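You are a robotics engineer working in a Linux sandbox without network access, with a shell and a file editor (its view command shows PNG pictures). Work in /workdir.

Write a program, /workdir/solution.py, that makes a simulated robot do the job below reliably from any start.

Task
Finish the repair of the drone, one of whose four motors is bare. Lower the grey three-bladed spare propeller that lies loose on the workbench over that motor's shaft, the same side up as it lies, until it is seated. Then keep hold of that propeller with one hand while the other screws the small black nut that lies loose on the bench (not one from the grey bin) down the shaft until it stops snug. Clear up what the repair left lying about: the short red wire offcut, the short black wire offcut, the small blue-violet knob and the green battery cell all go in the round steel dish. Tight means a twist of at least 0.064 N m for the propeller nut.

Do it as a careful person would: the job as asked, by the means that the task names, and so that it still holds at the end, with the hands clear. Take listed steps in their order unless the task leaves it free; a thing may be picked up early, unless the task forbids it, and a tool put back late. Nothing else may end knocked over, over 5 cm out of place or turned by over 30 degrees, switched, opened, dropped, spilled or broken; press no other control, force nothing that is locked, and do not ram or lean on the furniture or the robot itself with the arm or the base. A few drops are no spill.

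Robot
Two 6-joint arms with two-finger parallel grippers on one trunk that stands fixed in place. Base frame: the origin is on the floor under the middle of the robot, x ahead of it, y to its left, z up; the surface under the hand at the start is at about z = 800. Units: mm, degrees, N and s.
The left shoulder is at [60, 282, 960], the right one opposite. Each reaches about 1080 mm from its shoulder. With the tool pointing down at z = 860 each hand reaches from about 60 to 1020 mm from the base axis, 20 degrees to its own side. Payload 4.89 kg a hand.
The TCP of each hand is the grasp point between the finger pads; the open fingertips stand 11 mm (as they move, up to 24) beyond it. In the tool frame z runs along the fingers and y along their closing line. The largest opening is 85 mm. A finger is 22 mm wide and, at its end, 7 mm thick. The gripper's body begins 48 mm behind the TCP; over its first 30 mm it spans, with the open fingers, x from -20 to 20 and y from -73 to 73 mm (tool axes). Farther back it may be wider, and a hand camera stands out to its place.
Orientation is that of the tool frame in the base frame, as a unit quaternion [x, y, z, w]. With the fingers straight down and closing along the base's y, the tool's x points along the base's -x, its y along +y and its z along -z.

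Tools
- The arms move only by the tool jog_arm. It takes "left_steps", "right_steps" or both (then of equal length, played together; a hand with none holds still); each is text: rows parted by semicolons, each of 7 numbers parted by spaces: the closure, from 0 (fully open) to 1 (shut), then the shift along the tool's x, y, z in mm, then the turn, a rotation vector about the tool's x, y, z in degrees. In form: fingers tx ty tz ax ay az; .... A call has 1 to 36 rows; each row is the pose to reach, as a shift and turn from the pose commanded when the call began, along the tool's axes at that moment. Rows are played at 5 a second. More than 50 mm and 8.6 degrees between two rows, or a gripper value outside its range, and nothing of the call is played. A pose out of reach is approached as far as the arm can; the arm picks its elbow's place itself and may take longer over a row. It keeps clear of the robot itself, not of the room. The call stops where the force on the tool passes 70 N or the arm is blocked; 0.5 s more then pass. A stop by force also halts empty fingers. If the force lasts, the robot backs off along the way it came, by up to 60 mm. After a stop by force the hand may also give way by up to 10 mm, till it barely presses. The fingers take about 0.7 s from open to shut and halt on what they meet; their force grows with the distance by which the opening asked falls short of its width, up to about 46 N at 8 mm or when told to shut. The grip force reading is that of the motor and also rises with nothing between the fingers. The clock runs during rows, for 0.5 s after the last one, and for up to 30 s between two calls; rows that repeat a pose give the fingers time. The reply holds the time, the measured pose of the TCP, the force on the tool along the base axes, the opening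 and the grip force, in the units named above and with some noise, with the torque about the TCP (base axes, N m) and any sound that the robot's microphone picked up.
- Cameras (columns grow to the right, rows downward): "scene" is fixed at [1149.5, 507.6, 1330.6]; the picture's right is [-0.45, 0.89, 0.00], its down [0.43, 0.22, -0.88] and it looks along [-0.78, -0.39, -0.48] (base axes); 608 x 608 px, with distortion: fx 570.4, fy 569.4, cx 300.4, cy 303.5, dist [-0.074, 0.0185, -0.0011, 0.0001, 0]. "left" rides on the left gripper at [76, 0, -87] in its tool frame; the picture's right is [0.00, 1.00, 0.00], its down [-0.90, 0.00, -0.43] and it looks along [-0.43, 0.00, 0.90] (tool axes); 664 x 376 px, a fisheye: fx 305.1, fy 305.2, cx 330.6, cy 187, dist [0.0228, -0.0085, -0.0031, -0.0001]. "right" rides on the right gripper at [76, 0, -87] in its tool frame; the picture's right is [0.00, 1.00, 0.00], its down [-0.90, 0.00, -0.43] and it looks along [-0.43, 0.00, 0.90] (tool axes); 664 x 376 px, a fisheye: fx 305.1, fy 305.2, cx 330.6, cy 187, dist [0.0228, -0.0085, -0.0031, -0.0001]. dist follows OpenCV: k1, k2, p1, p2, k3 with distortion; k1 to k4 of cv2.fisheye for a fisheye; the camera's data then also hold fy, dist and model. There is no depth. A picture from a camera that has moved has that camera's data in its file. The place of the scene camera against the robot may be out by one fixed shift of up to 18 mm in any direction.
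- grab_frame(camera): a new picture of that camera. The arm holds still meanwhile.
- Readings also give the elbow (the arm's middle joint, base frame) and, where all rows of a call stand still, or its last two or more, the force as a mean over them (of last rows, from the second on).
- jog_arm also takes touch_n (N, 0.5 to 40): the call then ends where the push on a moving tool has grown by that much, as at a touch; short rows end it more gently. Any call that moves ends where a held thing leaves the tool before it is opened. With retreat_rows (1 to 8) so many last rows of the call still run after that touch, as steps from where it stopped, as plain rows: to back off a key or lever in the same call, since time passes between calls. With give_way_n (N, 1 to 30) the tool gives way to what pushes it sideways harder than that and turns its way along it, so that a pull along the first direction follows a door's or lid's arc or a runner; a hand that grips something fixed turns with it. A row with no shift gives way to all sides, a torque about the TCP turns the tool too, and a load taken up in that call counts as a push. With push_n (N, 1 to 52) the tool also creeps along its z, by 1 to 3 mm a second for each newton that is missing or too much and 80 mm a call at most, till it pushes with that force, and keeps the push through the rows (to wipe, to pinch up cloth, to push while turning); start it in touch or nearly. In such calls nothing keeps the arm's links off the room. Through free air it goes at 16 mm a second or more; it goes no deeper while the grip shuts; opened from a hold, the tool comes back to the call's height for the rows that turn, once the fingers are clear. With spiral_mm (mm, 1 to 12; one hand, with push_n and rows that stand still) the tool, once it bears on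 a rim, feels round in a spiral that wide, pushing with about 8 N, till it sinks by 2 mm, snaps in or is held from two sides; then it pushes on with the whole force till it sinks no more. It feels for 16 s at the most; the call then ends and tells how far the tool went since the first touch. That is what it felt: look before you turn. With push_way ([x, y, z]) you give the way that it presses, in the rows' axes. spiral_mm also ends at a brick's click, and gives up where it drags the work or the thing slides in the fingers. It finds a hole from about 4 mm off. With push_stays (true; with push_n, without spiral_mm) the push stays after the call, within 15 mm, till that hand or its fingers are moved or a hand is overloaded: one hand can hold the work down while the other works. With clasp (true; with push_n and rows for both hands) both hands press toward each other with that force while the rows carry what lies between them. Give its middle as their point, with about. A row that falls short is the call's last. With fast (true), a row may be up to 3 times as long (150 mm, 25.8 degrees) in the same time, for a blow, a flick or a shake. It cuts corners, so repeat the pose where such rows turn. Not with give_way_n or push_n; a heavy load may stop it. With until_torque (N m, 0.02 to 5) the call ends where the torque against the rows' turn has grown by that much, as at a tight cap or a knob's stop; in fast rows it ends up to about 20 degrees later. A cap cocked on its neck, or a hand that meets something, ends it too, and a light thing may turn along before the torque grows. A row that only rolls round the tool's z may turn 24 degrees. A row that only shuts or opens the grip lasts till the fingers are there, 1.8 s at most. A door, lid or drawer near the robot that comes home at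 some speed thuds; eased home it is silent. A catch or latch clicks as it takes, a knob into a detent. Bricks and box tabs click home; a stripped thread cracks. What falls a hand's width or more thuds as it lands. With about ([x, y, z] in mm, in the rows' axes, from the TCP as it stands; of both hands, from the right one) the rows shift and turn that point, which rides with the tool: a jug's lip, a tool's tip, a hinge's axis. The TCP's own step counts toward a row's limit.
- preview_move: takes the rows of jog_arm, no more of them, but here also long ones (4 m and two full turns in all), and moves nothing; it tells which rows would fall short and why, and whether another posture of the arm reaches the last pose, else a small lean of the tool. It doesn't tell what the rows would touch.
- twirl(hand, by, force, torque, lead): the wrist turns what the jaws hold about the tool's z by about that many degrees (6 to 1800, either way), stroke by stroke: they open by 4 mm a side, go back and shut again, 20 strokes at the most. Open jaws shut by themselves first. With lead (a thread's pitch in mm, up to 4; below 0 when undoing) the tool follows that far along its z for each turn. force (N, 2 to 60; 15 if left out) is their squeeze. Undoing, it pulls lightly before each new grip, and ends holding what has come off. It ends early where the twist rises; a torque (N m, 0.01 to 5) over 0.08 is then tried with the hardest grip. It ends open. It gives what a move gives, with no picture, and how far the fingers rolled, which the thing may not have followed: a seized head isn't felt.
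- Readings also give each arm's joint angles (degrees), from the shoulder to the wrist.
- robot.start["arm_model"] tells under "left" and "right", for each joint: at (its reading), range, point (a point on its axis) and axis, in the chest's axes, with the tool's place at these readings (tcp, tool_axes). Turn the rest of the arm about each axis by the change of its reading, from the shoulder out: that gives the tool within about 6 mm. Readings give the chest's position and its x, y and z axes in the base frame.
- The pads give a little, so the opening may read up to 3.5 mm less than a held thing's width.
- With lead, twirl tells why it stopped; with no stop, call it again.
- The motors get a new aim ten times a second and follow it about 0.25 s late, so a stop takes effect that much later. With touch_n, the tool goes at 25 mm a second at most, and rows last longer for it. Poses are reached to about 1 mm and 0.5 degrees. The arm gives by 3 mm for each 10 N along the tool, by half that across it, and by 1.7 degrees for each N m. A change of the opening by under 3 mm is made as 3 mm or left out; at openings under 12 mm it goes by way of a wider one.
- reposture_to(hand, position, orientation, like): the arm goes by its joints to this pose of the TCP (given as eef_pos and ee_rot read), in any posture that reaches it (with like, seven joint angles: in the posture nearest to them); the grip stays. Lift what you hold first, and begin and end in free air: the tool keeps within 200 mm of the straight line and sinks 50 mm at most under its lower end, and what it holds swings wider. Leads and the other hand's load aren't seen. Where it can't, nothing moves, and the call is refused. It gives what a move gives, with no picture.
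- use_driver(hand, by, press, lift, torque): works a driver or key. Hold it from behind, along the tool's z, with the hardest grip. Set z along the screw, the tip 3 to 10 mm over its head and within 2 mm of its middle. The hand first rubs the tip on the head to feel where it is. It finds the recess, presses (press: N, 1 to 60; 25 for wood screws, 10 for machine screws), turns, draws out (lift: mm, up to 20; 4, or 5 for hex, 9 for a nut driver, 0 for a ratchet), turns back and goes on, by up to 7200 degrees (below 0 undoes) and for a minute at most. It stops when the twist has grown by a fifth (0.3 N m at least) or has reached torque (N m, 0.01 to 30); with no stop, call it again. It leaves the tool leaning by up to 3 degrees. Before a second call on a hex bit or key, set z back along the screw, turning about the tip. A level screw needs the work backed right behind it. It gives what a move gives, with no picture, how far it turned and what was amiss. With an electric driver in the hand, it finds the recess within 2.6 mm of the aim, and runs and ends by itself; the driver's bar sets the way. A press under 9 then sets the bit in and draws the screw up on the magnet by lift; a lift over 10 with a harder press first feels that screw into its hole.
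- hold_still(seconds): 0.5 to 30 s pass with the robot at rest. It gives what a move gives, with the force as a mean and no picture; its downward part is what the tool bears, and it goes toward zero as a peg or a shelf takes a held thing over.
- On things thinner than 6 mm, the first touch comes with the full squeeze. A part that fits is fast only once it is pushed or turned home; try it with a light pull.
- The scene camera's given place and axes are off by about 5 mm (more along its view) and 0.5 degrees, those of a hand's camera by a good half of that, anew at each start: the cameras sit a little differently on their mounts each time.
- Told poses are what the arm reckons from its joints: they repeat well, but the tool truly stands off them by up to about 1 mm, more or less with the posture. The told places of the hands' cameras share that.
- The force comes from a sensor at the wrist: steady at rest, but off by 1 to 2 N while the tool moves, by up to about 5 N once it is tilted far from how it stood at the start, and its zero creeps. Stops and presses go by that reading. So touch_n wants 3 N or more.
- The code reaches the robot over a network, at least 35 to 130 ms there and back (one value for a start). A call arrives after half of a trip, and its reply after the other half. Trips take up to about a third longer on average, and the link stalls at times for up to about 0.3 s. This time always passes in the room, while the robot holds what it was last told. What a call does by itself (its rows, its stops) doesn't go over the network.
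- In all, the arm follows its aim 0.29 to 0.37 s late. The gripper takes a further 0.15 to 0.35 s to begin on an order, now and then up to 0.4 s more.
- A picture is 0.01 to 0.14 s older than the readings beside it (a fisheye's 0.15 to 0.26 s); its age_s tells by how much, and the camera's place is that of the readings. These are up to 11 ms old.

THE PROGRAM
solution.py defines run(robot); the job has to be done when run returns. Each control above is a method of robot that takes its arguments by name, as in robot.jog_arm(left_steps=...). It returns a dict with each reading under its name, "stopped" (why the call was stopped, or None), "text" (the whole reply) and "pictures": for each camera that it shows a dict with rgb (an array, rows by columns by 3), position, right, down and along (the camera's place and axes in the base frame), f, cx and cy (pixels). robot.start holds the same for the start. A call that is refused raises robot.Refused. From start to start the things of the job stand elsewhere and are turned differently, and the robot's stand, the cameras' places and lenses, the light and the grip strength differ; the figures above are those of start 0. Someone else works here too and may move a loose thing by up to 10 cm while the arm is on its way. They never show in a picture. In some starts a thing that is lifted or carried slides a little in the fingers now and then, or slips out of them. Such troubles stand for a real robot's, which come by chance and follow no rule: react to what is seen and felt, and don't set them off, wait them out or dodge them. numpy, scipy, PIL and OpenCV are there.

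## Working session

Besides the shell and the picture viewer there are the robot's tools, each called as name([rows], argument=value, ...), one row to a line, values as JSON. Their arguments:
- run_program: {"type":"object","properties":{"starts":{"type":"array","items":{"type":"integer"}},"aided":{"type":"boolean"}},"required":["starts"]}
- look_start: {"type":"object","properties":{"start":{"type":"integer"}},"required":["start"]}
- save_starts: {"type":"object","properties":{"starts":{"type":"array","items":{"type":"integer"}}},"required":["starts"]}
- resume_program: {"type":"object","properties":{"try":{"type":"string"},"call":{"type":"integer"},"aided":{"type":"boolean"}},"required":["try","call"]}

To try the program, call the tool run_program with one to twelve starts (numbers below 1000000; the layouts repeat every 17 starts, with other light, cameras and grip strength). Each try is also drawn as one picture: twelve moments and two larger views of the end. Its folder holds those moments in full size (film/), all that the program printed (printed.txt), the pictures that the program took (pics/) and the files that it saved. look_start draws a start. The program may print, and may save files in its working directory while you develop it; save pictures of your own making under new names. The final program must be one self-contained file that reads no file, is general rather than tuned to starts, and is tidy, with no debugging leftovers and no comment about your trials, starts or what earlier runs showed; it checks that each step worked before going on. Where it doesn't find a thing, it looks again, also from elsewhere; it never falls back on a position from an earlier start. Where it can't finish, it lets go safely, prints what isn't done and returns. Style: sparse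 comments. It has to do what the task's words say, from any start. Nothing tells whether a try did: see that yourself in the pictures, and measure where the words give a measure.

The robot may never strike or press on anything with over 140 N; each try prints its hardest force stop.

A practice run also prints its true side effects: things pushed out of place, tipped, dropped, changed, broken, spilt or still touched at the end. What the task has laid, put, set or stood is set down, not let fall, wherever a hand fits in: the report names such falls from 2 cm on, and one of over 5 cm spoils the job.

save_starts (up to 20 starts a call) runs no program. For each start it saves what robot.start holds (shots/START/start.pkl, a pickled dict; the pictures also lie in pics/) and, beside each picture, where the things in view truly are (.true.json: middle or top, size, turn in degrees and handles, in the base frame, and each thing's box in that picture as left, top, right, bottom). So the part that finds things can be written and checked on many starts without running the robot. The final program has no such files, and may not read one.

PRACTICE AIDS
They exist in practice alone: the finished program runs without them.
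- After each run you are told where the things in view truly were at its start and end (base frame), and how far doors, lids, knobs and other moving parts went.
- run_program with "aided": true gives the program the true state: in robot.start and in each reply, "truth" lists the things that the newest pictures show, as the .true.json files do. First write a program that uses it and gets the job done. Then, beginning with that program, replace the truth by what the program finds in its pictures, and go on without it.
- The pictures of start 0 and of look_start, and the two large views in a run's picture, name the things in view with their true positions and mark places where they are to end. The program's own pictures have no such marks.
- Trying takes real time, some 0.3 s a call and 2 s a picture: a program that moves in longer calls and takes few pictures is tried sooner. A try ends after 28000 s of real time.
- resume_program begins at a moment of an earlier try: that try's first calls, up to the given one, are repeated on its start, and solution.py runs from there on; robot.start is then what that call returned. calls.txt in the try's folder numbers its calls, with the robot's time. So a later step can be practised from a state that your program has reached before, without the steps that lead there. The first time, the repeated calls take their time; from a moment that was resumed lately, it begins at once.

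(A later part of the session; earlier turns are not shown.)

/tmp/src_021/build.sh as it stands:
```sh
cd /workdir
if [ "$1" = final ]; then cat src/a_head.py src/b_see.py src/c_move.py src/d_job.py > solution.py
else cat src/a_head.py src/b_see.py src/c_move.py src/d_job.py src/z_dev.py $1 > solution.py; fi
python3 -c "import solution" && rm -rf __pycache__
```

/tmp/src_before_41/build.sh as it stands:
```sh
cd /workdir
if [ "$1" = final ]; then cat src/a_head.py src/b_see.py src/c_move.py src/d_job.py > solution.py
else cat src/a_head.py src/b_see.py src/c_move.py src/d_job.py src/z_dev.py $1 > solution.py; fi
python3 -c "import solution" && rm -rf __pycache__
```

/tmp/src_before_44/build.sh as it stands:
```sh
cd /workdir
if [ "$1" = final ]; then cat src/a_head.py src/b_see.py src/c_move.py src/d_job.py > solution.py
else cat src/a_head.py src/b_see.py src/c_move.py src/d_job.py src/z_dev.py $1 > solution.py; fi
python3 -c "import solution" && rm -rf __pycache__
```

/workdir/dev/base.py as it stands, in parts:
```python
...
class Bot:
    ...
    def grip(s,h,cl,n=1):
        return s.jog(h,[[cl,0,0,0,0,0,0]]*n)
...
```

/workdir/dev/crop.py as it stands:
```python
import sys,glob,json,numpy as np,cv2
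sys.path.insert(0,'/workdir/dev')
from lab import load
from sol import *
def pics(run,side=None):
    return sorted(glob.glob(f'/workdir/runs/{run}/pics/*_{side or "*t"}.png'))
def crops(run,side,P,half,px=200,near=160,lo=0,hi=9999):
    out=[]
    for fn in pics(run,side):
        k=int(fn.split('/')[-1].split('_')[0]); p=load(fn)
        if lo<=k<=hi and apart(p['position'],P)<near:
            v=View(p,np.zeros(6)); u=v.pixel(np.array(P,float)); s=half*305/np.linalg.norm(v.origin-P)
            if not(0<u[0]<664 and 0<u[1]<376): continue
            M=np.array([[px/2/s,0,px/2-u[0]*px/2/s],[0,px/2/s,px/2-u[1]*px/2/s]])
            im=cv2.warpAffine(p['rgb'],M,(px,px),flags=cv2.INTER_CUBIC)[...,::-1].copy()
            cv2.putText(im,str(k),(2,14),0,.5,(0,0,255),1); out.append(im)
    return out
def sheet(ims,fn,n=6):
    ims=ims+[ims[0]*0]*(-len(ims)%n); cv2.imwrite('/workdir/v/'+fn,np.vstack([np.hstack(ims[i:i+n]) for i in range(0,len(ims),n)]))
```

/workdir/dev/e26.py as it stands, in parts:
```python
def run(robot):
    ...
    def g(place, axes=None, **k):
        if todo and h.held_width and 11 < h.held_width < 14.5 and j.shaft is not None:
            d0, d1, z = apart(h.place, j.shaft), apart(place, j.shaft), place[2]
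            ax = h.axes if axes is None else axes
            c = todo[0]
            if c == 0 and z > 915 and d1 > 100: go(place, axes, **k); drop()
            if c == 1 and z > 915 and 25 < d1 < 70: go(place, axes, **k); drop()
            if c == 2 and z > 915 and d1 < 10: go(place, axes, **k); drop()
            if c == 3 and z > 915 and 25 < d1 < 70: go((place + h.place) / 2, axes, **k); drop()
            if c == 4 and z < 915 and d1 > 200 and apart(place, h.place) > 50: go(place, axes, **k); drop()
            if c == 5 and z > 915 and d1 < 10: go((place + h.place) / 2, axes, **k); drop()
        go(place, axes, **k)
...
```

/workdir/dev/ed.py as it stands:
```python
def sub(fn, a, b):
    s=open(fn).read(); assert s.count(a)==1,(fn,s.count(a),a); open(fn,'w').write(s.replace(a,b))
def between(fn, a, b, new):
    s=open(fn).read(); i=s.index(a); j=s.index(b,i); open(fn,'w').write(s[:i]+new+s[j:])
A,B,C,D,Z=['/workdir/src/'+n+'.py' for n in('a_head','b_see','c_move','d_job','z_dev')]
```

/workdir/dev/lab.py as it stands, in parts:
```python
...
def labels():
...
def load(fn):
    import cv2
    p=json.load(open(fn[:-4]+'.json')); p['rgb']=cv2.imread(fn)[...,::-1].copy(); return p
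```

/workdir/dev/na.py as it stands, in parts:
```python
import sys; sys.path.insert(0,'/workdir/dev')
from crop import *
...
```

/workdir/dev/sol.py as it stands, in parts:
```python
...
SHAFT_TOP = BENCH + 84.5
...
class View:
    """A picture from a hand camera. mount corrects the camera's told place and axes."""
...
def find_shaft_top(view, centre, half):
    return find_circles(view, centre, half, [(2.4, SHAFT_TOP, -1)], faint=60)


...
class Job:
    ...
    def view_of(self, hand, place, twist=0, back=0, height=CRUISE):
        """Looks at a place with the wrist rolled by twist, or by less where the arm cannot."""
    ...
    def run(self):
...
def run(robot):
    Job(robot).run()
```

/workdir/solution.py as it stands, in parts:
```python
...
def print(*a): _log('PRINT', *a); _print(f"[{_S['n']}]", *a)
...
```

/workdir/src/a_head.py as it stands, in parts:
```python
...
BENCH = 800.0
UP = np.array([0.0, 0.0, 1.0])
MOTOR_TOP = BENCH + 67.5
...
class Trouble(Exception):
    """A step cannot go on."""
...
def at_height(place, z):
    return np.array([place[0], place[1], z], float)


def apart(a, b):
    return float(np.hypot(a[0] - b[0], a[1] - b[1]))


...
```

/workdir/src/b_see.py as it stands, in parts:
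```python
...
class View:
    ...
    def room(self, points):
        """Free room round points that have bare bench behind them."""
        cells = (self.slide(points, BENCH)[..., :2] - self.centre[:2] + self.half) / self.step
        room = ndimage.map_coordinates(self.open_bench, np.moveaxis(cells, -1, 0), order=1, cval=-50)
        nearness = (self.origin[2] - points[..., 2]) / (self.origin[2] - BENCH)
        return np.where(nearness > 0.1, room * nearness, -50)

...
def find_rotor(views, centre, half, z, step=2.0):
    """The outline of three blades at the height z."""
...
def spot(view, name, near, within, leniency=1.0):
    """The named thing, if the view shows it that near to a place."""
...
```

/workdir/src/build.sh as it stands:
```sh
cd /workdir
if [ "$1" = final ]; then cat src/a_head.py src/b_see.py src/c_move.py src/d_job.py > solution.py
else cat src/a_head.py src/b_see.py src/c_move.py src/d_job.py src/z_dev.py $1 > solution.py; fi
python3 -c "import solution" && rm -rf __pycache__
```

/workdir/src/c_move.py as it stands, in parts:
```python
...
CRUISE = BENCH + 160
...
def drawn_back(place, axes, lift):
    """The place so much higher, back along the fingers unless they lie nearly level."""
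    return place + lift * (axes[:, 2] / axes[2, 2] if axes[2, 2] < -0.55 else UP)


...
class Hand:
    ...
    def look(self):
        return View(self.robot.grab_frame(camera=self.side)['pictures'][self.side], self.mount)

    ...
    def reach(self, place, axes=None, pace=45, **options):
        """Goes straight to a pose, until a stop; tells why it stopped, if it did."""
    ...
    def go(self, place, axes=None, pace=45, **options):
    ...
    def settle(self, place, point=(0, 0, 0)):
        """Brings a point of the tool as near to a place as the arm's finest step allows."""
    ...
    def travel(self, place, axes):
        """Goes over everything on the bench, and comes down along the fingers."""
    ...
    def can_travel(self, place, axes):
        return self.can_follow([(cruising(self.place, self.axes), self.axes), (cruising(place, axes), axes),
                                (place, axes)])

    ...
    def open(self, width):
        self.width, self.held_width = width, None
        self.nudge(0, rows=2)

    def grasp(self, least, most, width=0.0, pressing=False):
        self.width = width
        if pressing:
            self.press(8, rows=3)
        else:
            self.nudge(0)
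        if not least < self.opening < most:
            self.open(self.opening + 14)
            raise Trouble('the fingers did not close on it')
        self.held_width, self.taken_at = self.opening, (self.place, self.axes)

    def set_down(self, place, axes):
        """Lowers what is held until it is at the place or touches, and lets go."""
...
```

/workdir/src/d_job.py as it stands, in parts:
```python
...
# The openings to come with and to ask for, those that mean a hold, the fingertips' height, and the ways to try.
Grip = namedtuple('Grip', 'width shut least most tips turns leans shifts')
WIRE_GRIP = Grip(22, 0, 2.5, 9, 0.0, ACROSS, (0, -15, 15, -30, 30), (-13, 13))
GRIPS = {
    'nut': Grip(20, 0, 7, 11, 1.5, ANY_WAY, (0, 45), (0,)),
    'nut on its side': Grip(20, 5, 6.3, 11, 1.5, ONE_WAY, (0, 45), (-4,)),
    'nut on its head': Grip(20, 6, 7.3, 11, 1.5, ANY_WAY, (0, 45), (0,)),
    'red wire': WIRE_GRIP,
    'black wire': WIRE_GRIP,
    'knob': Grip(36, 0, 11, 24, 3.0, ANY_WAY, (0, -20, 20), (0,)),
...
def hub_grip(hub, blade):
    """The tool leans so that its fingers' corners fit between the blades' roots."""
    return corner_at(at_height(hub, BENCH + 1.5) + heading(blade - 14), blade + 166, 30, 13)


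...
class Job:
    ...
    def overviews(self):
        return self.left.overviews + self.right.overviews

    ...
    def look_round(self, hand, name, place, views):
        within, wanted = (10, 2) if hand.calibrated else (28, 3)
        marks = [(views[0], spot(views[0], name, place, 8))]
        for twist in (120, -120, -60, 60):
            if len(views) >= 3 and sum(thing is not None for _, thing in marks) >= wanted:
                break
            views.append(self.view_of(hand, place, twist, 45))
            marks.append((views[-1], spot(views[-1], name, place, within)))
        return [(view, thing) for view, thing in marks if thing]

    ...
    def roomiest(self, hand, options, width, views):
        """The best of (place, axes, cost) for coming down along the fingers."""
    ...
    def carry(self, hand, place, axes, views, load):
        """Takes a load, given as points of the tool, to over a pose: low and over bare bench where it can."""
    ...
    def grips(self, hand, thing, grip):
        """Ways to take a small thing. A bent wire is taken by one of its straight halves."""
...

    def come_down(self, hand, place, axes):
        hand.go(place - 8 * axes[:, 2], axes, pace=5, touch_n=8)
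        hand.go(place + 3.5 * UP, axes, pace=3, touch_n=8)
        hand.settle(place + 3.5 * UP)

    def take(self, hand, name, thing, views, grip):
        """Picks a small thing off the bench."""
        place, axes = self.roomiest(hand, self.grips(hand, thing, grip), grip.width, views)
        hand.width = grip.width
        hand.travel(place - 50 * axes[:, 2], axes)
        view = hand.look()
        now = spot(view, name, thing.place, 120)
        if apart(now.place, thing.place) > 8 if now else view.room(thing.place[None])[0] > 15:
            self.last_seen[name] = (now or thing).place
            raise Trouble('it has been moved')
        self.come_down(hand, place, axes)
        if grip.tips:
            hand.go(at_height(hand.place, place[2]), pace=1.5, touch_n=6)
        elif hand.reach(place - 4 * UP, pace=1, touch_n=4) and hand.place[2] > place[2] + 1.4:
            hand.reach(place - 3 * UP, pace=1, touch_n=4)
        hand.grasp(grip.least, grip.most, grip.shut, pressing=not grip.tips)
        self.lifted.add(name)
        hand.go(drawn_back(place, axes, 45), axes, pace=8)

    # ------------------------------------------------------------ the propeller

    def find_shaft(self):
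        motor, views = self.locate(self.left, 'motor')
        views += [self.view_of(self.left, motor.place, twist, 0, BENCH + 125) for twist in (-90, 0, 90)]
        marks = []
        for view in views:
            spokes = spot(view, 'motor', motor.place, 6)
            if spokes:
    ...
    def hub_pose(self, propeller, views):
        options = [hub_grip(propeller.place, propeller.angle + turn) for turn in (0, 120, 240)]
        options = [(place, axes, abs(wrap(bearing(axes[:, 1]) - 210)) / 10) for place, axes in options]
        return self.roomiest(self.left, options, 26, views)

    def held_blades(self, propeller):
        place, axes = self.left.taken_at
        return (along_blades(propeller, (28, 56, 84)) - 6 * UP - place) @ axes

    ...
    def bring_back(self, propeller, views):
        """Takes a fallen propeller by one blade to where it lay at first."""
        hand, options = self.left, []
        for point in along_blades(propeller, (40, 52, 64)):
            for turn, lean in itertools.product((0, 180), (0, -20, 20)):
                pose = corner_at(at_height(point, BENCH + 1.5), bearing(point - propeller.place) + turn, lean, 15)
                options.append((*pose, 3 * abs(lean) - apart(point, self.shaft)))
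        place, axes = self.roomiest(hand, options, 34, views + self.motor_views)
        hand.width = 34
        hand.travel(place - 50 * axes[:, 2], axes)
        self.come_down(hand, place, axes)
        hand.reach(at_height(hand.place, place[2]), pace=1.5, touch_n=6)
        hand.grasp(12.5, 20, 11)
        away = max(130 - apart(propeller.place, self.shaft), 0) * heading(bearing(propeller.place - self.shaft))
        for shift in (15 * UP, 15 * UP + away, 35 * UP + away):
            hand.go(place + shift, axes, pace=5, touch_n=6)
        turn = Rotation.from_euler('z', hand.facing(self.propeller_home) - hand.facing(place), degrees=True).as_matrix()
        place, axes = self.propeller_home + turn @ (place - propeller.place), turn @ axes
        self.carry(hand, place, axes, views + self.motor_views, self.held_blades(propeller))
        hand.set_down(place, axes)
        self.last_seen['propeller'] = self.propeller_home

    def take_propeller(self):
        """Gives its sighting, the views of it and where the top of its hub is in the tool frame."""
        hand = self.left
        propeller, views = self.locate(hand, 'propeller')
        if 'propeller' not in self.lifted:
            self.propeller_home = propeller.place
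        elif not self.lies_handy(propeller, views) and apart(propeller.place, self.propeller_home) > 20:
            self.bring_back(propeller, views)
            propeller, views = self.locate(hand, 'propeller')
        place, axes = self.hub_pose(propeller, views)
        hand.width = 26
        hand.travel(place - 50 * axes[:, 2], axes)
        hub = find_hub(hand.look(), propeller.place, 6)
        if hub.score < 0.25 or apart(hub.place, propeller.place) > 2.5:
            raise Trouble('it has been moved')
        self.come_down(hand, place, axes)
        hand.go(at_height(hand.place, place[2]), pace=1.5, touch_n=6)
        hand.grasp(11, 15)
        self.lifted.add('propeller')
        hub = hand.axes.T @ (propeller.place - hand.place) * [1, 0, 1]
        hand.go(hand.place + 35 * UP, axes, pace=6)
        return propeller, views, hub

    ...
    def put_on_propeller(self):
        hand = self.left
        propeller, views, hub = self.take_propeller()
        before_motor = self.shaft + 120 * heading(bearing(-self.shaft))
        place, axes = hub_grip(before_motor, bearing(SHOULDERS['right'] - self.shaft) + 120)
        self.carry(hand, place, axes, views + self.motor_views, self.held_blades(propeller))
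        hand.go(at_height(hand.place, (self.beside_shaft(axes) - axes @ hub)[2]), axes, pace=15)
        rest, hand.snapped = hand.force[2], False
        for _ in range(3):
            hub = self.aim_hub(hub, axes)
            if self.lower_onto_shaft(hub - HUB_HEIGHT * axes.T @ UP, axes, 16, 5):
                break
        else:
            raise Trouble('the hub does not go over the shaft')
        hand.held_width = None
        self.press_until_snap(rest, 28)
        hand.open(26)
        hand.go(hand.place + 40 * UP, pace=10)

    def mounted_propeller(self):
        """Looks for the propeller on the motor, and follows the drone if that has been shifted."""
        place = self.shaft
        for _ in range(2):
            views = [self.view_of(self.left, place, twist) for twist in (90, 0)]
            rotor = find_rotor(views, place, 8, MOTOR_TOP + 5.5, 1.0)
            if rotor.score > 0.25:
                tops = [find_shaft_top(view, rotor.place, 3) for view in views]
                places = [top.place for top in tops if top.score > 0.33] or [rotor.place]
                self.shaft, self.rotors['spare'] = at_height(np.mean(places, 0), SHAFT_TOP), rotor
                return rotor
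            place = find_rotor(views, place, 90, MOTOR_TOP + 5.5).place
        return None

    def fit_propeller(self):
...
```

```bash
cd /workdir; cat > /tmp/p.py <<'EOF'
import sys; sys.path.insert(0,'/workdir/dev')
from ed import *
sub(D, "    'red wire': WIRE_GRIP,\n", "    'blade': Grip(34, 11, 12.5, 20, 0.0, {0: 0, 180: 0}, (0, -20, 20), (40, 52, 64)),\n    'red wire': WIRE_GRIP,\n")
between(D, "    def come_down(self", "    # ------------------------------------------------------------ the propeller", '''    def close_on(self, hand, place, axes, grip):
        """Comes down to a pose and takes hold; for the flattest things the fingertips rest on the bench."""
        hand.go(place - 8 * axes[:, 2], axes, pace=5, touch_n=8)
        hand.go(place + 3.5 * UP, axes, pace=3, touch_n=8)
        hand.settle(place + 3.5 * UP)
        if grip.tips:
            hand.go(at_height(hand.place, place[2]), pace=1.5, touch_n=6)
        elif hand.reach(place - 4 * UP, pace=1, touch_n=4) and hand.place[2] > place[2] + 1.4:
            hand.reach(place - 3 * UP, pace=1, touch_n=4)
        hand.grasp(grip.least, grip.most, grip.shut, pressing=not grip.tips)

    def take(self, hand, name, thing, views, grip):
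        """Picks a small thing off the bench."""
        place, axes = self.roomiest(hand, self.grips(hand, thing, grip), grip.width, views)
        hand.width = grip.width
        hand.travel(place - 50 * axes[:, 2], axes)
        view = hand.look()
        now = spot(view, name, thing.place, 120)
        if apart(now.place, thing.place) > 8 if now else view.room(thing.place[None])[0] > 15:
            self.last_seen[name] = (now or thing).place
            raise Trouble('it has been moved')
        self.close_on(hand, place, axes, grip)
        self.lifted.add(name)
        hand.go(drawn_back(place, axes, 45), axes, pace=8)

''')
between(D, "        hand, options = self.left, []\n", "        away = max(130", '''        hand, grip, views = self.left, GRIPS['blade'], views + self.motor_views
        options = [(place, axes, cost - apart(place, self.shaft)) for turn in (0, 120, 240)
                   for place, axes, cost in self.grips(hand, propeller._replace(angle=propeller.angle + turn), grip)]
        place, axes = self.roomiest(hand, options, grip.width, views)
        hand.width = grip.width
        hand.travel(place - 50 * axes[:, 2], axes)
        self.close_on(hand, place, axes, grip)
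''')
sub(D, "        self.carry(hand, place, axes, views + self.motor_views, self.held_blades(propeller))\n        hand.set_down(place, axes)", "        self.carry(hand, place, axes, views, self.held_blades(propeller))\n        hand.set_down(place + UP, axes)")
sub(D, """        self.come_down(hand, place, axes)
        hand.go(at_height(hand.place, place[2]), pace=1.5, touch_n=6)
        hand.grasp(11, 15)
""", """        self.close_on(hand, place, axes, GRIPS['hub'])
""")
sub(D, "    'blade': Grip(", "    'hub': Grip(26, 0, 11, 15, 1.5),\n    'blade': Grip(")
sub(D, "'width shut least most tips turns leans shifts')", "'width shut least most tips turns leans shifts', defaults=(None,) * 3)")
sub(D, "        hand.width = 26\n        hand.travel(place - 50 * axes[:, 2], axes)\n        hub =", "        hand.width = GRIPS['hub'].width\n        hand.travel(place - 50 * axes[:, 2], axes)\n        hub =")
sub(D, "self.roomiest(self.left, options, 26, views)", "self.roomiest(self.left, options, GRIPS['hub'].width, views)")
sub(D, "        hand.open(26)\n", "        hand.open(GRIPS['hub'].width)\n")
sub(D, "at_height(hub, BENCH + 1.5)", "at_height(hub, BENCH + GRIPS['hub'].tips)")
sub(C, "def grasp(self, least, most, width=0.0, pressing=False):", "def grasp(self, least, most, width, pressing):")
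sub(D, "        within, wanted = (10, 2) if hand.calibrated else (28, 3)\n", "        within = 10 if hand.calibrated and name != 'propeller' else 28\n        wanted = 2 if hand.calibrated else 3\n")
sub(D, """            place = find_rotor(views, place, 90, MOTOR_TOP + 5.5).place
        return None
""", """            place, _, score = find_rotor(views, place, 90, MOTOR_TOP + 5.5)
            if score < 0.25 or not self.left.can_travel(at_height(place, CRUISE), self.left.axes):
                break
        return None
""")
EOF
python3 /tmp/p.py; grep -h "find_rotor" runs/045_start40[24]/log.txt | grep 873 | head -12;  grep -h "find_rotor" runs/04[01]*/log.txt runs/039*/log.txt | grep 873 | head -30
```

```text
[17 20s] find_rotor () -> S([795.4  159.34 873.5 ] a60 s0.35)
[17 20s] find_rotor () -> S([ 701.01 -159.53  873.5 ] a80 s0.46)
[75 128s] find_rotor () -> S([752.43  18.23 873.  ] a72 s0.04)
[75 128s] find_rotor () -> S([719.24  -1.04 873.  ] a92 s0.23)
[81 135s] find_rotor () -> S([710.24  -7.44 873.  ] a92 s0.18)
[81 135s] find_rotor () -> S([807.29 -48.2  873.  ] a15 s0.27)
[108 183s] find_rotor () -> S([759.94  18.47 873.  ] a64 s0.04)
[108 183s] find_rotor () -> S([828.23 -43.72 873.  ] a22 s0.20)
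[118 192s] find_rotor () -> S([759.94  19.73 873.  ] a65 s0.04)
[118 192s] find_rotor () -> S([841.69  88.73 873.  ] a15 s0.20)
[124 201s] find_rotor () -> S([849.66  97.15 873.  ] a42 s0.10)
[124 201s] find_rotor () -> S([907.57 180.03 873.  ] a5 s0.26)
[13 19s] find_rotor () -> S([751.73 135.94 873.5 ] a52 s0.30)
[13 19s] find_rotor () -> S([ 700.88 -111.65  873.5 ] a80 s0.42)
[86 161s] find_rotor () -> S([752.97  77.85 873.  ] a85 s0.39)
[92 170s] find_rotor () -> S([789.81  37.2  873.  ] a29 s0.11)
[92 170s] find_rotor () -> S([751.88  78.96 873.  ] a85 s0.32)
[98 178s] find_rotor () -> S([752.68  77.61 873.  ] a85 s0.38)
[13 18s] find_rotor () -> S([873.46  44.1  873.5 ] a105 s0.37)
[13 18s] find_rotor () -> S([ 702.41 -210.77  873.5 ] a80 s0.50)
[100 163s] find_rotor () -> S([752.36 -21.8  873.  ] a81 s0.45)
[13 17s] find_rotor () -> S([867.02  69.   873.5 ] a102 s0.33)
[13 17s] find_rotor () -> S([ 697.16 -160.18  873.5 ] a80 s0.48)
[83 138s] find_rotor () -> S([752.17  27.15 873.  ] a85 s0.38)
[13 18s] find_rotor () -> S([ 752.21 -107.59  873.5 ] a65 s0.34)
[13 18s] find_rotor () -> S([ 649.19 -162.57  873.5 ] a80 s0.40)
[80 135s] find_rotor () -> S([701.73  26.34 873.  ] a86 s0.39)
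[13 18s] find_rotor () -> S([911.68  69.99 873.5 ] a102 s0.35)
[13 18s] find_rotor () -> S([ 751.3  -160.25  873.5 ] a80 s0.53)
[82 132s] find_rotor () -> S([802.16  27.95 873.  ] a81 s0.35)
[13 18s] find_rotor () -> S([831.64  47.99 873.5 ] a105 s0.37)
[13 18s] find_rotor () -> S([ 649.72 -214.83  873.5 ] a80 s0.36)
[96 154s] find_rotor () -> S([701.54 -22.95 873.  ] a84 s0.42)
[102 162s] find_rotor () -> S([739.98 -63.91 873.  ] a31 s0.12)
[102 162s] find_rotor () -> S([701.37 -22.98 873.  ] a82 s0.41)
[108 172s] find_rotor () -> S([701.73 -23.   873.  ] a84 s0.42)
```

```bash
cd /workdir; cat > /tmp/p.py <<'EOF'
import sys; sys.path.insert(0,'/workdir/dev')
from ed import *
between(D, "        place = self.shaft\n        for _ in range(2):", "    def fit_propeller", '''        place = self.shaft
        with suppress(OutOfReach):
            for _ in range(2):
                views = [self.view_of(self.left, place, twist) for twist in (90, 0)]
                rotor = find_rotor(views, place, 8, MOTOR_TOP + 5.5, 1.0)
                if rotor.score > 0.25:
                    tops = [find_shaft_top(view, rotor.place, 3) for view in views]
                    places = [top.place for top in tops if top.score > 0.33] or [rotor.place]
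                    self.shaft, self.rotors['spare'] = at_height(np.mean(places, 0), SHAFT_TOP), rotor
                    return rotor
                place = find_rotor(views, place, 90, MOTOR_TOP + 5.5).place
        return None

''')
EOF
python3 /tmp/p.py; sh src/build.sh final; cp solution.py dev/sol.py
cat > dev/nb.py <<'EOF'
import sys; sys.path.insert(0,'/workdir/dev')
from crop import *
import lab, os
from multiprocessing import Pool
cv2.setNumThreads(1)
L=lab.labels()
def one(run):
    n=int(run.split('start')[1]); T=L[n%17]; N=np.array(T['motor'][0])+[-51,-187,0]
    V=[View(load(f),np.zeros(6)) for f in pics(run,'left')[1:3]]; W=[View(load(f),np.zeros(6)) for f in pics(run,'right')[1:4]]
    out=f'{n} {N[:2].round()}'
    for views in ([W[0]],[W[1]],W[:2]):
        r=find_rotor(views,W[0].centre+[50,0,0],170,MOTOR_TOP+6); out+=f' | {apart(r.place,N):.0f} {r.score:.2f}'
    return out
if __name__=='__main__':
    runs=[r for r in sorted(os.listdir('runs')) if r[:3] in sys.argv[1:]]
    with Pool(2) as p: print('\n'.join(p.map(one,runs)))
EOF
python3 dev/nb.py 042 041 033
```

```text
200 [ 751. -160.] | 2 0.50 | 7 0.44 | 1 0.47
201 [ 651. -210.] | 4 0.33 | 2 0.37 | 3 0.38
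202 [ 651. -160.] | 2 0.43 | 3 0.48 | 1 0.45
203 [ 701. -110.] | 2 0.41 | 5 0.40 | 2 0.41
204 [ 701. -110.] | 4 0.46 | 5 0.38 | 4 0.41
205 [ 751. -110.] | 4 0.49 | 4 0.38 | 4 0.41
206 [ 701. -160.] | 7 0.51 | 10 0.46 | 8 0.47
207 [ 701. -210.] | 2 0.50 | 3 0.39 | 1 0.46
208 [ 651. -210.] | 1 0.38 | 1 0.38 | 1 0.44
209 [ 651. -110.] | 3 0.49 | 6 0.47 | 4 0.46
210 [ 701. -160.] | 1 0.52 | 3 0.42 | 1 0.46
211 [ 751. -160.] | 2 0.53 | 4 0.38 | 2 0.43
203 [ 701. -110.] | 2 0.42 | 2 0.40 | 2 0.41
207 [ 701. -210.] | 2 0.50 | 1 0.39 | 1 0.46
300 [ 701. -160.] | 4 0.48 | 1 0.42 | 3 0.47
301 [ 651. -160.] | 3 0.40 | 3 0.52 | 2 0.44
302 [ 751. -160.] | 0 0.53 | 8 0.37 | 0 0.47
303 [ 651. -210.] | 5 0.36 | 3 0.44 | 4 0.44
400 [ 651. -210.] | 3 0.45 | 3 0.40 | 2 0.41
401 [ 701. -160.] | 10 0.51 | 9 0.42 | 9 0.46
402 [ 701. -160.] | 0 0.48 | 1 0.46 | 1 0.48
403 [ 651. -160.] | 3 0.43 | 3 0.50 | 3 0.46
404 [ 751. -160.] | 5 0.52 | 15 0.44 | 6 0.46
405 [ 651. -210.] | 2 0.37 | 3 0.41 | 3 0.44
406 [ 651. -160.] | 0 0.44 | 3 0.47 | 1 0.44
407 [ 701. -110.] | 4 0.57 | 9 0.38 | 5 0.44
408 [ 701. -110.] | 4 0.43 | 5 0.43 | 5 0.43
409 [ 751. -110.] | 3 0.42 | 10 0.38 | 2 0.42
410 [ 701. -160.] | 4 0.47 | 3 0.45 | 4 0.48
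411 [ 701. -210.] | 3 0.52 | 5 0.38 | 4 0.44
```

```bash
cd /workdir; cat > /tmp/p.py <<'EOF'
import sys; sys.path.insert(0,'/workdir/dev')
from ed import *
between(D, "        far_views = ", "    def candidates", '''        views = self.right.overviews[:2]
        self.rotors['neighbour'] = find_rotor(views, views[0].centre + [50, 0, 0], 170, MOTOR_TOP + 6)

''')
EOF
python3 /tmp/p.py; sed -i 's/if c == 0 and z > 915 and d1 > 100:/if c == 0 and z > 915 and 100 < d1 < 170:/' dev/e26.py; sh src/build.sh dev/e26.py
```

```text
(no output)
```

run_program(starts=[402,404,405,407,408,410], aided=true)

```text
start 402: the program ran to its end; ended at 548 s after 308 calls; force stops 0; side effects: none; picture: runs/046_start402/film.png
truly, at the start (base frame, mm): drone motor middle [752.0, 27.0, 859.0], turned to 0.0 degrees (shut 0.0, open 360.0); clockwise spare propeller middle [366.0, 348.0, 805.0], turned 151.0 degrees; lithium cell middle [427.0, -88.0, 809.0], turned -58.0 degrees; steel parts dish middle [498.0, -249.0, 815.0], turned -178.0 degrees; control knob middle [609.0, -26.0, 810.0], turned -72.0 degrees; wire offcut middle [570.0, 58.0, 802.0], turned -172.0 degrees; wire offcut middle [654.0, -70.0, 802.0], turned -86.0 degrees; propeller nut middle [701.0, -160.0, 879.0], turned 180.0 degrees; anticlockwise propeller middle [692.0, -147.0, 873.0], turned 180.0 degrees; pitch stick middle [688.0, 314.0, 861.0], turned to 0.0 degrees (shut -28.0, open 28.0); deep kit box catch middle [635.0, -304.0, 854.0], turned to 90.0 degrees (shut 0.0, open 90.0); drone motor middle [701.0, -160.0, 859.0], turned to -0.0 degrees (shut 0.0, open 360.0); glass fuse middle [596.0, 250.0, 802.0], turned -90.0 degrees; joystick module middle [662.0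, -344.0, 851.0], turned 67.0 degrees; deep kit box catch middle [601.0, -385.0, 854.0], turned to 90.0 degrees (shut 0.0, open 90.0); radio power switch middle [684.0, 364.0, 846.0], slid to -0.0 (shut 0.0, open 8.0)
truly, at the end (base frame, mm): drone motor middle [752.0, 27.0, 859.0], turned to 0.0 degrees (shut 0.0, open 360.0); clockwise spare propeller middle [706.0, -29.0, 805.0], turned -72.0 degrees; lithium cell middle [427.0, -88.0, 809.0], turned -58.0 degrees; steel parts dish middle [498.0, -249.0, 815.0], turned -178.0 degrees; control knob middle [609.0, -26.0, 810.0], turned -72.0 degrees; wire offcut middle [570.0, 58.0, 802.0], turned -172.0 degrees; wire offcut middle [654.0, -70.0, 802.0], turned -86.0 degrees; propeller nut middle [701.0, -160.0, 879.0], turned 180.0 degrees; anticlockwise propeller middle [692.0, -147.0, 873.0], turned 180.0 degrees; drone motor middle [701.0, -160.0, 859.0], turned to -0.0 degrees (shut 0.0, open 360.0); propeller nut middle [570.0, 0.0, 803.0], turned 180.0 degrees; drone battery plug middle [811.0, -167.0, 897.0], turned 166.0 degrees; test probe middle [706.0, 115.0, 805.0], turned 177.0 degrees; drone power socket middle [811.0, -167.0, 885.0], turned 166.0 degrees; black battery lead middle [823.0, -168.0, 915.0]; quadcopter drone middle [850.0, -98.0, 858.0], turned 166.0 degrees
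truly, parts that move: drone motor turns from 0 (shut) to 360 (open) degrees: 0 at the start, 0 to 0 on the way, 0 at the end; pitch stick turns from -28 (shut) to 28 (open) degrees: 0 at the start, 0 to 0 on the way, 0 at the end; deep kit box catch turns from 0 (shut) to 90 (open) degrees: 90 at the start, 90 to 90 on the way, 90 at the end; drone motor turns from 0 (shut) to 360 (open) degrees: -0 at the start, -0 to -0 on the way, -0 at the end; deep kit box catch turns from 0 (shut) to 90 (open) degrees: 90 at the start, 90 to 90 on the way, 90 at the end; radio power switch slides from 0 (shut) to 8 (open) mm: -0 at the start, -0 to -0 on the way, -0 at the end; drone motor turns from 0 (shut) to 360 (open) degrees: 0 at the start, 0 to 0 on the way, 0 at the end; deep kit box catch turns from 0 (shut) to 90 (open) degrees: 90 at the start, 90 to 90 on the way, 90 at the end
[69] fit the propeller: it slipped out of the fingers
[105] fit the propeller: the fingers did not close on it
[141] fit the propeller: the fingers did not close on it
[175] fit the propeller: the fingers did not close on it
[209] fit the propeller: the fingers did not close on it
[241] fit the propeller: the left hand did not get there (stopped in row 2 (left hand): the force on the tool changed by as much as was asked; the commanded pose now lies on the row's line, as far along as the tool got)
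[242] getting clear: it slipped out of the fingers
[274] fit the propeller: the fingers did not close on it
[306] fit the propeller: it slipped out of the fingers
[307] getting clear: the left hand did not get there (stopped in row 3 (left hand): the held thing left the tool; the commanded pose is now the measured one)
[308] NOT DONE: fit the propeller

start 404: the program ran to its end; ended at 521 s after 315 calls; force stops 0; side effects: none; picture: runs/046_start404/film.png
truly, at the start (base frame, mm): drone motor middle [802.0, 27.0, 859.0], turned to 0.0 degrees (shut 0.0, open 360.0); clockwise spare propeller middle [514.0, 403.0, 805.0], turned -54.0 degrees; lithium cell middle [432.0, -88.0, 809.0], turned -129.0 degrees; steel parts dish middle [471.0, -312.0, 815.0], turned 11.0 degrees; control knob middle [572.0, -90.0, 810.0], turned 21.0 degrees; wire offcut middle [451.0, 18.0, 802.0], turned -137.0 degrees; wire offcut middle [647.0, -116.0, 802.0], turned -38.0 degrees; deep kit box catch middle [685.0, -304.0, 854.0], turned to 90.0 degrees (shut 0.0, open 90.0); deep kit box catch middle [651.0, -385.0, 854.0], turned to 90.0 degrees (shut 0.0, open 90.0); servo plug middle [666.0, -388.0, 857.0], turned 167.0 degrees; pitch stick middle [738.0, 314.0, 861.0], turned to 0.0 degrees (shut -28.0, open 28.0); glass fuse middle [646.0, 250.0, 802.0], turned -90.0 degrees; masking tape middle [540.0, 170.0, 812.0], turned 180.0 degrees; joystick module middle [712.0, -344.0, 851.0], turned 67.0 degrees; radio power switch middle [734.0, 364.0, 846.0], slid to -0.0 (shut 0.0, open 8.0); throttle stick middle [726.0, 406.0, 858.0], turned to -28.0 degrees (shut -28.0, open 28.0)
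truly, at the end (base frame, mm): drone motor middle [802.0, 27.0, 859.0], turned to 0.0 degrees (shut 0.0, open 360.0); clockwise spare propeller middle [669.0, 59.0, 805.0], turned -168.0 degrees; lithium cell middle [432.0, -88.0, 809.0], turned -129.0 degrees; steel parts dish middle [471.0, -312.0, 815.0], turned 11.0 degrees; control knob middle [572.0, -90.0, 810.0], turned 21.0 degrees; wire offcut middle [451.0, 18.0, 802.0], turned -137.0 degrees; wire offcut middle [647.0, -116.0, 802.0], turned -38.0 degrees; propeller nut middle [623.0, -7.0, 803.0], turned -177.0 degrees; test probe middle [756.0, 115.0, 805.0], turned 177.0 degrees; propeller nut middle [751.0, -160.0, 879.0], turned 180.0 degrees; masking tape middle [540.0, 170.0, 812.0], turned 180.0 degrees; anticlockwise propeller middle [742.0, -147.0, 873.0], turned 180.0 degrees; drone motor middle [751.0, -160.0, 859.0], turned to -0.0 degrees (shut 0.0, open 360.0); test probe middle [766.0, 171.0, 805.0], turned 174.0 degrees; glass fuse middle [646.0, 250.0, 802.0], turned -90.0 degrees; drone battery plug middle [861.0, -167.0, 897.0], turned 166.0 degrees
truly, parts that move: drone motor turns from 0 (shut) to 360 (open) degrees: 0 at the start, 0 to 0 on the way, 0 at the end; deep kit box catch turns from 0 (shut) to 90 (open) degrees: 90 at the start, 90 to 90 on the way, 90 at the end; deep kit box catch turns from 0 (shut) to 90 (open) degrees: 90 at the start, 90 to 90 on the way, 90 at the end; pitch stick turns from -28 (shut) to 28 (open) degrees: 0 at the start, 0 to 0 on the way, 0 at the end; radio power switch slides from 0 (shut) to 8 (open) mm: -0 at the start, -0 to -0 on the way, -0 at the end; throttle stick turns from -28 (shut) to 28 (open) degrees: -28 at the start,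 -28 to -28 on the way, -28 at the end; arming switch turns from 0 (shut) to 40 (open) degrees: -0 at the start, -0 to -0 on the way, -0 at the end; deep kit box catch turns from 0 (shut) to 90 (open) degrees: 90 at the start, 90 to 90 on the way, 90 at the end
[73] fit the propeller: it slipped out of the fingers
[108] fit the propeller: the left hand did not get there (stopped in row 4 (left hand): the held thing left the tool; the commanded pose is now the measured one)
[109] getting clear: it slipped out of the fingers
[144] fit the propeller: the left hand did not get there (stopped in row 4 (left hand): the held thing left the tool; the commanded pose is now the measured one)
[145] getting clear: it slipped out of the fingers
[178] fit the propeller: it slipped out of the fingers
[179] getting clear: the left hand did not get there (stopped in row 3 (left hand): the held thing left the tool; the commanded pose is now the measured one)
[214] fit the propeller: it slipped out of the fingers
[215] getting clear: the left hand did not get there (stopped in row 4 (left hand): the held thing left the tool; the commanded pose is now the measured one)
[249] fit the propeller: it slipped out of the fingers
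[282] fit the propeller: it slipped out of the fingers
[314] fit the propeller: it slipped out of the fingers
[315] NOT DONE: fit the propeller

start 405: the program ran to its end; ended at 542 s after 303 calls; force stops 0; side effects: none; picture: runs/046_start405/film.png
truly, at the start (base frame, mm): drone motor middle [702.0, -23.0, 859.0], turned to 0.0 degrees (shut 0.0, open 360.0); clockwise spare propeller middle [452.0, 335.0, 805.0], turned -114.0 degrees; lithium cell middle [298.0, -173.0, 809.0], turned 155.0 degrees; steel parts dish middle [403.0, -358.0, 815.0], turned 127.0 degrees; control knob middle [508.0, -137.0, 810.0], turned 173.0 degrees; wire offcut middle [484.0, -47.0, 802.0], turned 75.0 degrees; wire offcut middle [562.0, -238.0, 802.0], turned 19.0 degrees; servo horn middle [637.0, -491.0, 866.0], turned to -0.0 degrees (shut -90.0, open 90.0); servo lead middle [613.0, -486.0, 863.0]; servo middle [643.0, -489.0, 851.0], turned 173.0 degrees; harness wire middle [685.0, -540.0, 851.0]; servo plug middle [566.0, -438.0, 857.0], turned 167.0 degrees; harness wire middle [691.0, -538.0, 850.0]; harness plug middle [675.0, -509.0, 842.0], turned 147.0 degrees; harness wire middle [637.0, -473.0, 840.0]; relay middle [655.0, -428.0, 846.0], turned 170.0 degrees
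truly, at the end (base frame, mm): drone motor middle [702.0, -23.0, 859.0], turned to 0.0 degrees (shut 0.0, open 360.0); clockwise spare propeller middle [592.0, 4.0, 805.0], turned 62.0 degrees; lithium cell middle [298.0, -173.0, 809.0], turned 155.0 degrees; steel parts dish middle [403.0, -358.0, 815.0], turned 127.0 degrees; control knob middle [508.0, -137.0, 810.0], turned 173.0 degrees; wire offcut middle [491.0, -57.0, 802.0], turned 42.0 degrees; wire offcut middle [562.0, -238.0, 802.0], turned 19.0 degrees; propeller nut middle [520.0, -50.0, 803.0], turned 180.0 degrees; masking tape middle [440.0, 120.0, 812.0], turned 180.0 degrees; test probe middle [656.0, 65.0, 805.0], turned 177.0 degrees; propeller nut middle [651.0, -210.0, 879.0], turned 180.0 degrees; anticlockwise propeller middle [642.0, -197.0, 873.0], turned 180.0 degrees; drone motor middle [651.0, -210.0, 859.0], turned to -0.0 degrees (shut 0.0, open 360.0); test probe middle [666.0, 121.0, 805.0], turned 174.0 degrees; deep kit box catch middle [551.0, -435.0, 854.0], turned to 90.0 degrees (shut 0.0, open 90.0); servo plug middle [566.0, -438.0, 857.0], turned 167.0 degrees
truly, parts that move: drone motor turns from 0 (shut) to 360 (open) degrees: 0 at the start, 0 to 0 on the way, 0 at the end; servo horn turns from -90 (shut) to 90 (open) degrees: -0 at the start, -0 to -0 on the way, -0 at the end; deep kit box catch turns from 0 (shut) to 90 (open) degrees: 90 at the start, 90 to 90 on the way, 90 at the end; pitch stick turns from -28 (shut) to 28 (open) degrees: 0 at the start, 0 to 0 on the way, 0 at the end; deep kit box catch turns from 0 (shut) to 90 (open) degrees: 90 at the start, 90 to 90 on the way, 90 at the end; thumb stick turns from -25 (shut) to 25 (open) degrees: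 -0 at the start, -0 to -0 on the way, -0 at the end; throttle stick turns from -28 (shut) to 28 (open) degrees: -28 at the start, -28 to -28 on the way, -28 at the end; radio power switch slides from 0 (shut) to 8 (open) mm: -0 at the start, -0 to -0 on the way, -0 at the end
[68] fit the propeller: it slipped out of the fingers
[102] fit the propeller: it slipped out of the fingers
[135] fit the propeller: it slipped out of the fingers
[168] fit the propeller: it slipped out of the fingers
[169] getting clear: the left hand did not get there (stopped in row 4 (left hand): the held thing left the tool; the commanded pose is now the measured one)
[202] fit the propeller: the left hand did not get there (stopped in row 4 (left hand): the held thing left the tool; the commanded pose is now the measured one)
[203] getting clear: it slipped out of the fingers
[236] fit the propeller: the left hand did not get there (stopped in row 4 (left hand): the held thing left the tool; the commanded pose is now the measured one)
[237] getting clear: it slipped out of the fingers
[269] fit the propeller: the left hand did not get there (stopped in row 4 (left hand): the force on the tool changed by as much as was asked; the commanded pose now lies on the row's line, as far along as the tool got)
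[270] getting clear: it slipped out of the fingers
[302] fit the propeller: it slipped out of the fingers
[303] NOT DONE: fit the propeller

start 407: the program ran to its end; ended at 226 s after 133 calls; force stops 0; side effects: none; picture: runs/046_start407/film.png
truly, at the start (base frame, mm): drone motor middle [752.0, 77.0, 859.0], turned to 0.0 degrees (shut 0.0, open 360.0); clockwise spare propeller middle [467.0, 434.0, 805.0], turned -83.0 degrees; lithium cell middle [410.0, -88.0, 809.0], turned -166.0 degrees; steel parts dish middle [444.0, -211.0, 815.0], turned 95.0 degrees; control knob middle [532.0, -61.0, 810.0], turned 159.0 degrees; wire offcut middle [470.0, 26.0, 802.0], turned 161.0 degrees; wire offcut middle [580.0, 9.0, 802.0], turned 168.0 degrees; pitch stick middle [688.0, 364.0, 861.0], turned to 0.0 degrees (shut -28.0, open 28.0); throttle stick middle [676.0, 456.0, 858.0], turned to -28.0 degrees (shut -28.0, open 28.0); radio power switch middle [684.0, 414.0, 846.0], slid to -0.0 (shut 0.0, open 8.0); arming switch middle [720.0, 472.0, 858.0], turned to -0.0 degrees (shut 0.0, open 40.0); radio transmitter middle [690.0, 410.0, 821.0], turned -90.0 degrees; deep kit box catch middle [636.0, -254.0, 854.0], turned to 90.0 degrees (shut 0.0, open 90.0); propeller nut middle [701.0, -110.0, 879.0], turned -180.0 degrees; anticlockwise propeller middle [692.0, -97.0, 873.0], turned -180.0 degrees; deep kit box catch middle [601.0, -334.0, 854.0], turned to 90.0 degrees (shut 0.0, open 90.0)
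truly, at the end (base frame, mm): drone motor middle [752.0, 77.0, 859.0], turned to 0.3 degrees (shut 0.0, open 360.0); clockwise spare propeller middle [743.0, 90.0, 873.0], turned -169.0 degrees; lithium cell middle [410.0, -88.0, 809.0], turned -166.0 degrees; steel parts dish middle [444.0, -211.0, 815.0], turned 95.0 degrees; control knob middle [532.0, -61.0, 810.0], turned 159.0 degrees; wire offcut middle [470.0, 26.0, 802.0], turned 161.0 degrees; wire offcut middle [580.0, 9.0, 802.0], turned 168.0 degrees; test probe middle [706.0, 165.0, 805.0], turned 177.0 degrees; quadcopter drone middle [850.0, -48.0, 858.0], turned 166.0 degrees; propeller nut middle [701.0, -110.0, 879.0], turned -180.0 degrees; test probe middle [716.0, 221.0, 805.0], turned 174.0 degrees; drone battery plug middle [811.0, -117.0, 897.0], turned 166.0 degrees; anticlockwise propeller middle [692.0, -97.0, 873.0], turned -180.0 degrees; black battery lead middle [823.0, -118.0, 915.0]; black power lead middle [816.0, -100.0, 858.0]; drone power socket middle [811.0, -117.0, 885.0], turned 166.0 degrees
truly, parts that move: drone motor turns from 0 (shut) to 360 (open) degrees: 0 at the start, -0.1 to 0.3 on the way, 0.3 at the end; pitch stick turns from -28 (shut) to 28 (open) degrees: 0 at the start, 0 to 0 on the way, 0 at the end; throttle stick turns from -28 (shut) to 28 (open) degrees: -28 at the start, -28 to -28 on the way, -28 at the end; radio power switch slides from 0 (shut) to 8 (open) mm: -0 at the start, -0 to -0 on the way, -0 at the end; arming switch turns from 0 (shut) to 40 (open) degrees: -0 at the start, -0 to -0 on the way, -0 at the end; deep kit box catch turns from 0 (shut) to 90 (open) degrees: 90 at the start, 90 to 90 on the way, 90 at the end; deep kit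 box catch turns from 0 (shut) to 90 (open) degrees: 90 at the start, 90 to 90 on the way, 90 at the end; voltage knob turns from 0 (shut) to 270 (open) degrees: 0 at the start, 0 to 0 on the way, 0 at the end
[68] fit the propeller: it slipped out of the fingers
[110] fit the propeller: it slipped out of the fingers

start 408: the program ran to its end; ended at 550 s after 299 calls; force stops 0; side effects: none; picture: runs/046_start408/film.png
truly, at the start (base frame, mm): drone motor middle [752.0, 77.0, 859.0], turned to 0.0 degrees (shut 0.0, open 360.0); clockwise spare propeller middle [481.0, 427.0, 805.0], turned -15.0 degrees; lithium cell middle [319.0, -85.0, 809.0], turned 17.0 degrees; steel parts dish middle [481.0, -291.0, 815.0], turned -122.0 degrees; control knob middle [386.0, -76.0, 810.0], turned -37.0 degrees; wire offcut middle [436.0, 1.0, 802.0], turned -35.0 degrees; wire offcut middle [503.0, -39.0, 802.0], turned -57.0 degrees; deep kit box catch middle [635.0, -254.0, 854.0], turned to 90.0 degrees (shut 0.0, open 90.0); joystick module middle [662.0, -294.0, 851.0], turned 67.0 degrees; thumb stick middle [675.0, -300.0, 851.0], turned to -0.0 degrees (shut -25.0, open 25.0); buzzer middle [706.0, -286.0, 846.0], turned 170.0 degrees; servo plug middle [616.0, -338.0, 857.0], turned 167.0 degrees; propeller nut middle [701.0, -110.0, 879.0], turned 180.0 degrees; sensor board middle [681.0, -239.0, 833.0], turned -113.0 degrees; relay middle [705.0, -328.0, 846.0], turned 170.0 degrees; deep kit box catch middle [601.0, -335.0, 854.0], turned to 90.0 degrees (shut 0.0, open 90.0)
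truly, at the end (base frame, mm): drone motor middle [752.0, 77.0, 859.0], turned to 0.0 degrees (shut 0.0, open 360.0); clockwise spare propeller middle [663.0, 71.0, 805.0], turned 178.0 degrees; lithium cell middle [319.0, -85.0, 809.0], turned 17.0 degrees; steel parts dish middle [481.0, -291.0, 815.0], turned -122.0 degrees; control knob middle [386.0, -76.0, 810.0], turned -37.0 degrees; wire offcut middle [436.0, 1.0, 802.0], turned -35.0 degrees; wire offcut middle [503.0, -39.0, 802.0], turned -57.0 degrees; propeller nut middle [570.0, 50.0, 803.0], turned 180.0 degrees; propeller nut middle [701.0, -110.0, 879.0], turned 180.0 degrees; anticlockwise propeller middle [692.0, -97.0, 873.0], turned 180.0 degrees; drone motor middle [701.0, -110.0, 859.0], turned to -0.0 degrees (shut 0.0, open 360.0); test probe middle [706.0, 165.0, 805.0], turned 177.0 degrees; drone battery plug middle [811.0, -117.0, 897.0], turned 166.0 degrees; masking tape middle [490.0, 220.0, 812.0], turned 180.0 degrees; drone power socket middle [811.0, -117.0, 885.0], turned 166.0 degrees; black battery lead middle [823.0, -118.0, 915.0]
truly, parts that move: drone motor turns from 0 (shut) to 360 (open) degrees: 0 at the start, 0 to 0 on the way, 0 at the end; deep kit box catch turns from 0 (shut) to 90 (open) degrees: 90 at the start, 90 to 90 on the way, 90 at the end; thumb stick turns from -25 (shut) to 25 (open) degrees: -0 at the start, -0 to -0 on the way, -0 at the end; deep kit box catch turns from 0 (shut) to 90 (open) degrees: 90 at the start, 90 to 90 on the way, 90 at the end; pitch stick turns from -28 (shut) to 28 (open) degrees: 0 at the start, 0 to 0 on the way, 0 at the end; supply power button slides from 0 (shut) to 3 (open) mm: -0 at the start, -0 to -0 on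 the way, -0 at the end; deep kit box catch turns from 0 (shut) to 90 (open) degrees: 90 at the start, 90 to 90 on the way, 90 at the end; radio power switch slides from 0 (shut) to 8 (open) mm: -0 at the start, -0 to -0 on the way, -0 at the end
[68] fit the propeller: it slipped out of the fingers
[101] fit the propeller: it slipped out of the fingers
[135] fit the propeller: the left hand did not get there (stopped in row 3 (left hand): the force on the tool changed by as much as was asked; the commanded pose now lies on the row's line, as far along as the tool got)
[136] getting clear: it slipped out of the fingers
[168] fit the propeller: the fingers did not close on it
[202] fit the propeller: the fingers did not close on it
[234] fit the propeller: the fingers did not close on it
[266] fit the propeller: the fingers did not close on it
[298] fit the propeller: the fingers did not close on it
[299] NOT DONE: fit the propeller

start 410: the program ran to its end; ended at 562 s after 313 calls; force stops 0; side effects: none; picture: runs/046_start410/film.png
truly, at the start (base frame, mm): drone motor middle [752.0, 27.0, 859.0], turned to 0.0 degrees (shut 0.0, open 360.0); clockwise spare propeller middle [417.0, 424.0, 805.0], turned -28.0 degrees; lithium cell middle [451.0, -89.0, 809.0], turned -116.0 degrees; steel parts dish middle [479.0, -269.0, 815.0], turned -122.0 degrees; control knob middle [524.0, -134.0, 810.0], turned -32.0 degrees; wire offcut middle [536.0, 38.0, 802.0], turned 123.0 degrees; wire offcut middle [641.0, -132.0, 802.0], turned 155.0 degrees; deep kit box catch middle [635.0, -304.0, 854.0], turned to 90.0 degrees (shut 0.0, open 90.0); deep kit box catch middle [601.0, -385.0, 854.0], turned to 90.0 degrees (shut 0.0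, open 90.0); servo plug middle [616.0, -388.0, 857.0], turned 167.0 degrees; propeller nut middle [701.0, -160.0, 879.0], turned 180.0 degrees; joystick module middle [662.0, -344.0, 851.0], turned 67.0 degrees; anticlockwise propeller middle [692.0, -147.0, 873.0], turned 180.0 degrees; thumb stick middle [675.0, -350.0, 851.0], turned to -0.0 degrees (shut -25.0, open 25.0); drone motor middle [701.0, -160.0, 859.0], turned to -0.0 degrees (shut 0.0, open 360.0); sensor board middle [681.0, -289.0, 833.0], turned -113.0 degrees
truly, at the end (base frame, mm): drone motor middle [752.0, 27.0, 859.0], turned to -0.1 degrees (shut 0.0, open 360.0); clockwise spare propeller middle [768.0, 27.0, 874.0], turned 67.0 degrees; lithium cell middle [451.0, -89.0, 809.0], turned -116.0 degrees; steel parts dish middle [479.0, -269.0, 815.0], turned -122.0 degrees; control knob middle [524.0, -134.0, 810.0], turned -32.0 degrees; wire offcut middle [536.0, 38.0, 802.0], turned 123.0 degrees; wire offcut middle [641.0, -132.0, 802.0], turned 155.0 degrees; test probe middle [706.0, 115.0, 805.0], turned 177.0 degrees; test probe middle [716.0, 171.0, 805.0], turned 174.0 degrees; quadcopter drone middle [850.0, -98.0, 858.0], turned 166.0 degrees; propeller nut middle [701.0, -160.0, 879.0], turned 180.0 degrees; anticlockwise propeller middle [692.0, -147.0, 873.0], turned 180.0 degrees; propeller nut middle [580.0, -15.0, 803.0], turned -178.0 degrees; drone motor middle [701.0, -160.0, 859.0], turned to -0.0 degrees (shut 0.0, open 360.0); drone battery plug middle [811.0, -167.0, 897.0], turned 166.0 degrees; black power lead middle [816.0, -150.0, 858.0]
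truly, parts that move: drone motor turns from 0 (shut) to 360 (open) degrees: 0 at the start, -0.1 to 0 on the way, -0.1 at the end; deep kit box catch turns from 0 (shut) to 90 (open) degrees: 90 at the start, 90 to 90 on the way, 90 at the end; deep kit box catch turns from 0 (shut) to 90 (open) degrees: 90 at the start, 90 to 90 on the way, 90 at the end; thumb stick turns from -25 (shut) to 25 (open) degrees: -0 at the start, -0 to -0 on the way, -0 at the end; drone motor turns from 0 (shut) to 360 (open) degrees: -0 at the start, -0 to -0 on the way, -0 at the end; drone motor turns from 0 (shut) to 360 (open) degrees: 0 at the start, 0 to 0 on the way, 0 at the end; supply power button slides from 0 (shut) to 3 (open) mm: -0 at the start, -0 to -0 on the way, -0 at the end; pitch stick turns from -28 (shut) to 28 (open) degrees: 0 at the start, 0 to 0 on the way, 0 at the end
[67] fit the propeller: it slipped out of the fingers
[100] fit the propeller: it slipped out of the fingers
[133] fit the propeller: the left hand did not get there (stopped in row 5 (left hand): the held thing left the tool; the commanded pose is now the measured one)
[134] getting clear: it slipped out of the fingers
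[167] fit the propeller: the left hand did not get there (stopped in row 5 (left hand): the held thing left the tool; the commanded pose is now the measured one)
[168] getting clear: it slipped out of the fingers
[200] fit the propeller: it slipped out of the fingers
[233] fit the propeller: the left hand did not get there (stopped in row 5 (left hand): the held thing left the tool; the commanded pose is now the measured one)
[234] getting clear: it slipped out of the fingers
[270] fit the propeller: the left hand did not get there (stopped in row 5 (left hand): the held thing left the tool; the commanded pose is now the measured one)
[271] getting clear: it slipped out of the fingers
[312] fit the propeller: it slipped out of the fingers
[313] NOT DONE: fit the propeller
```

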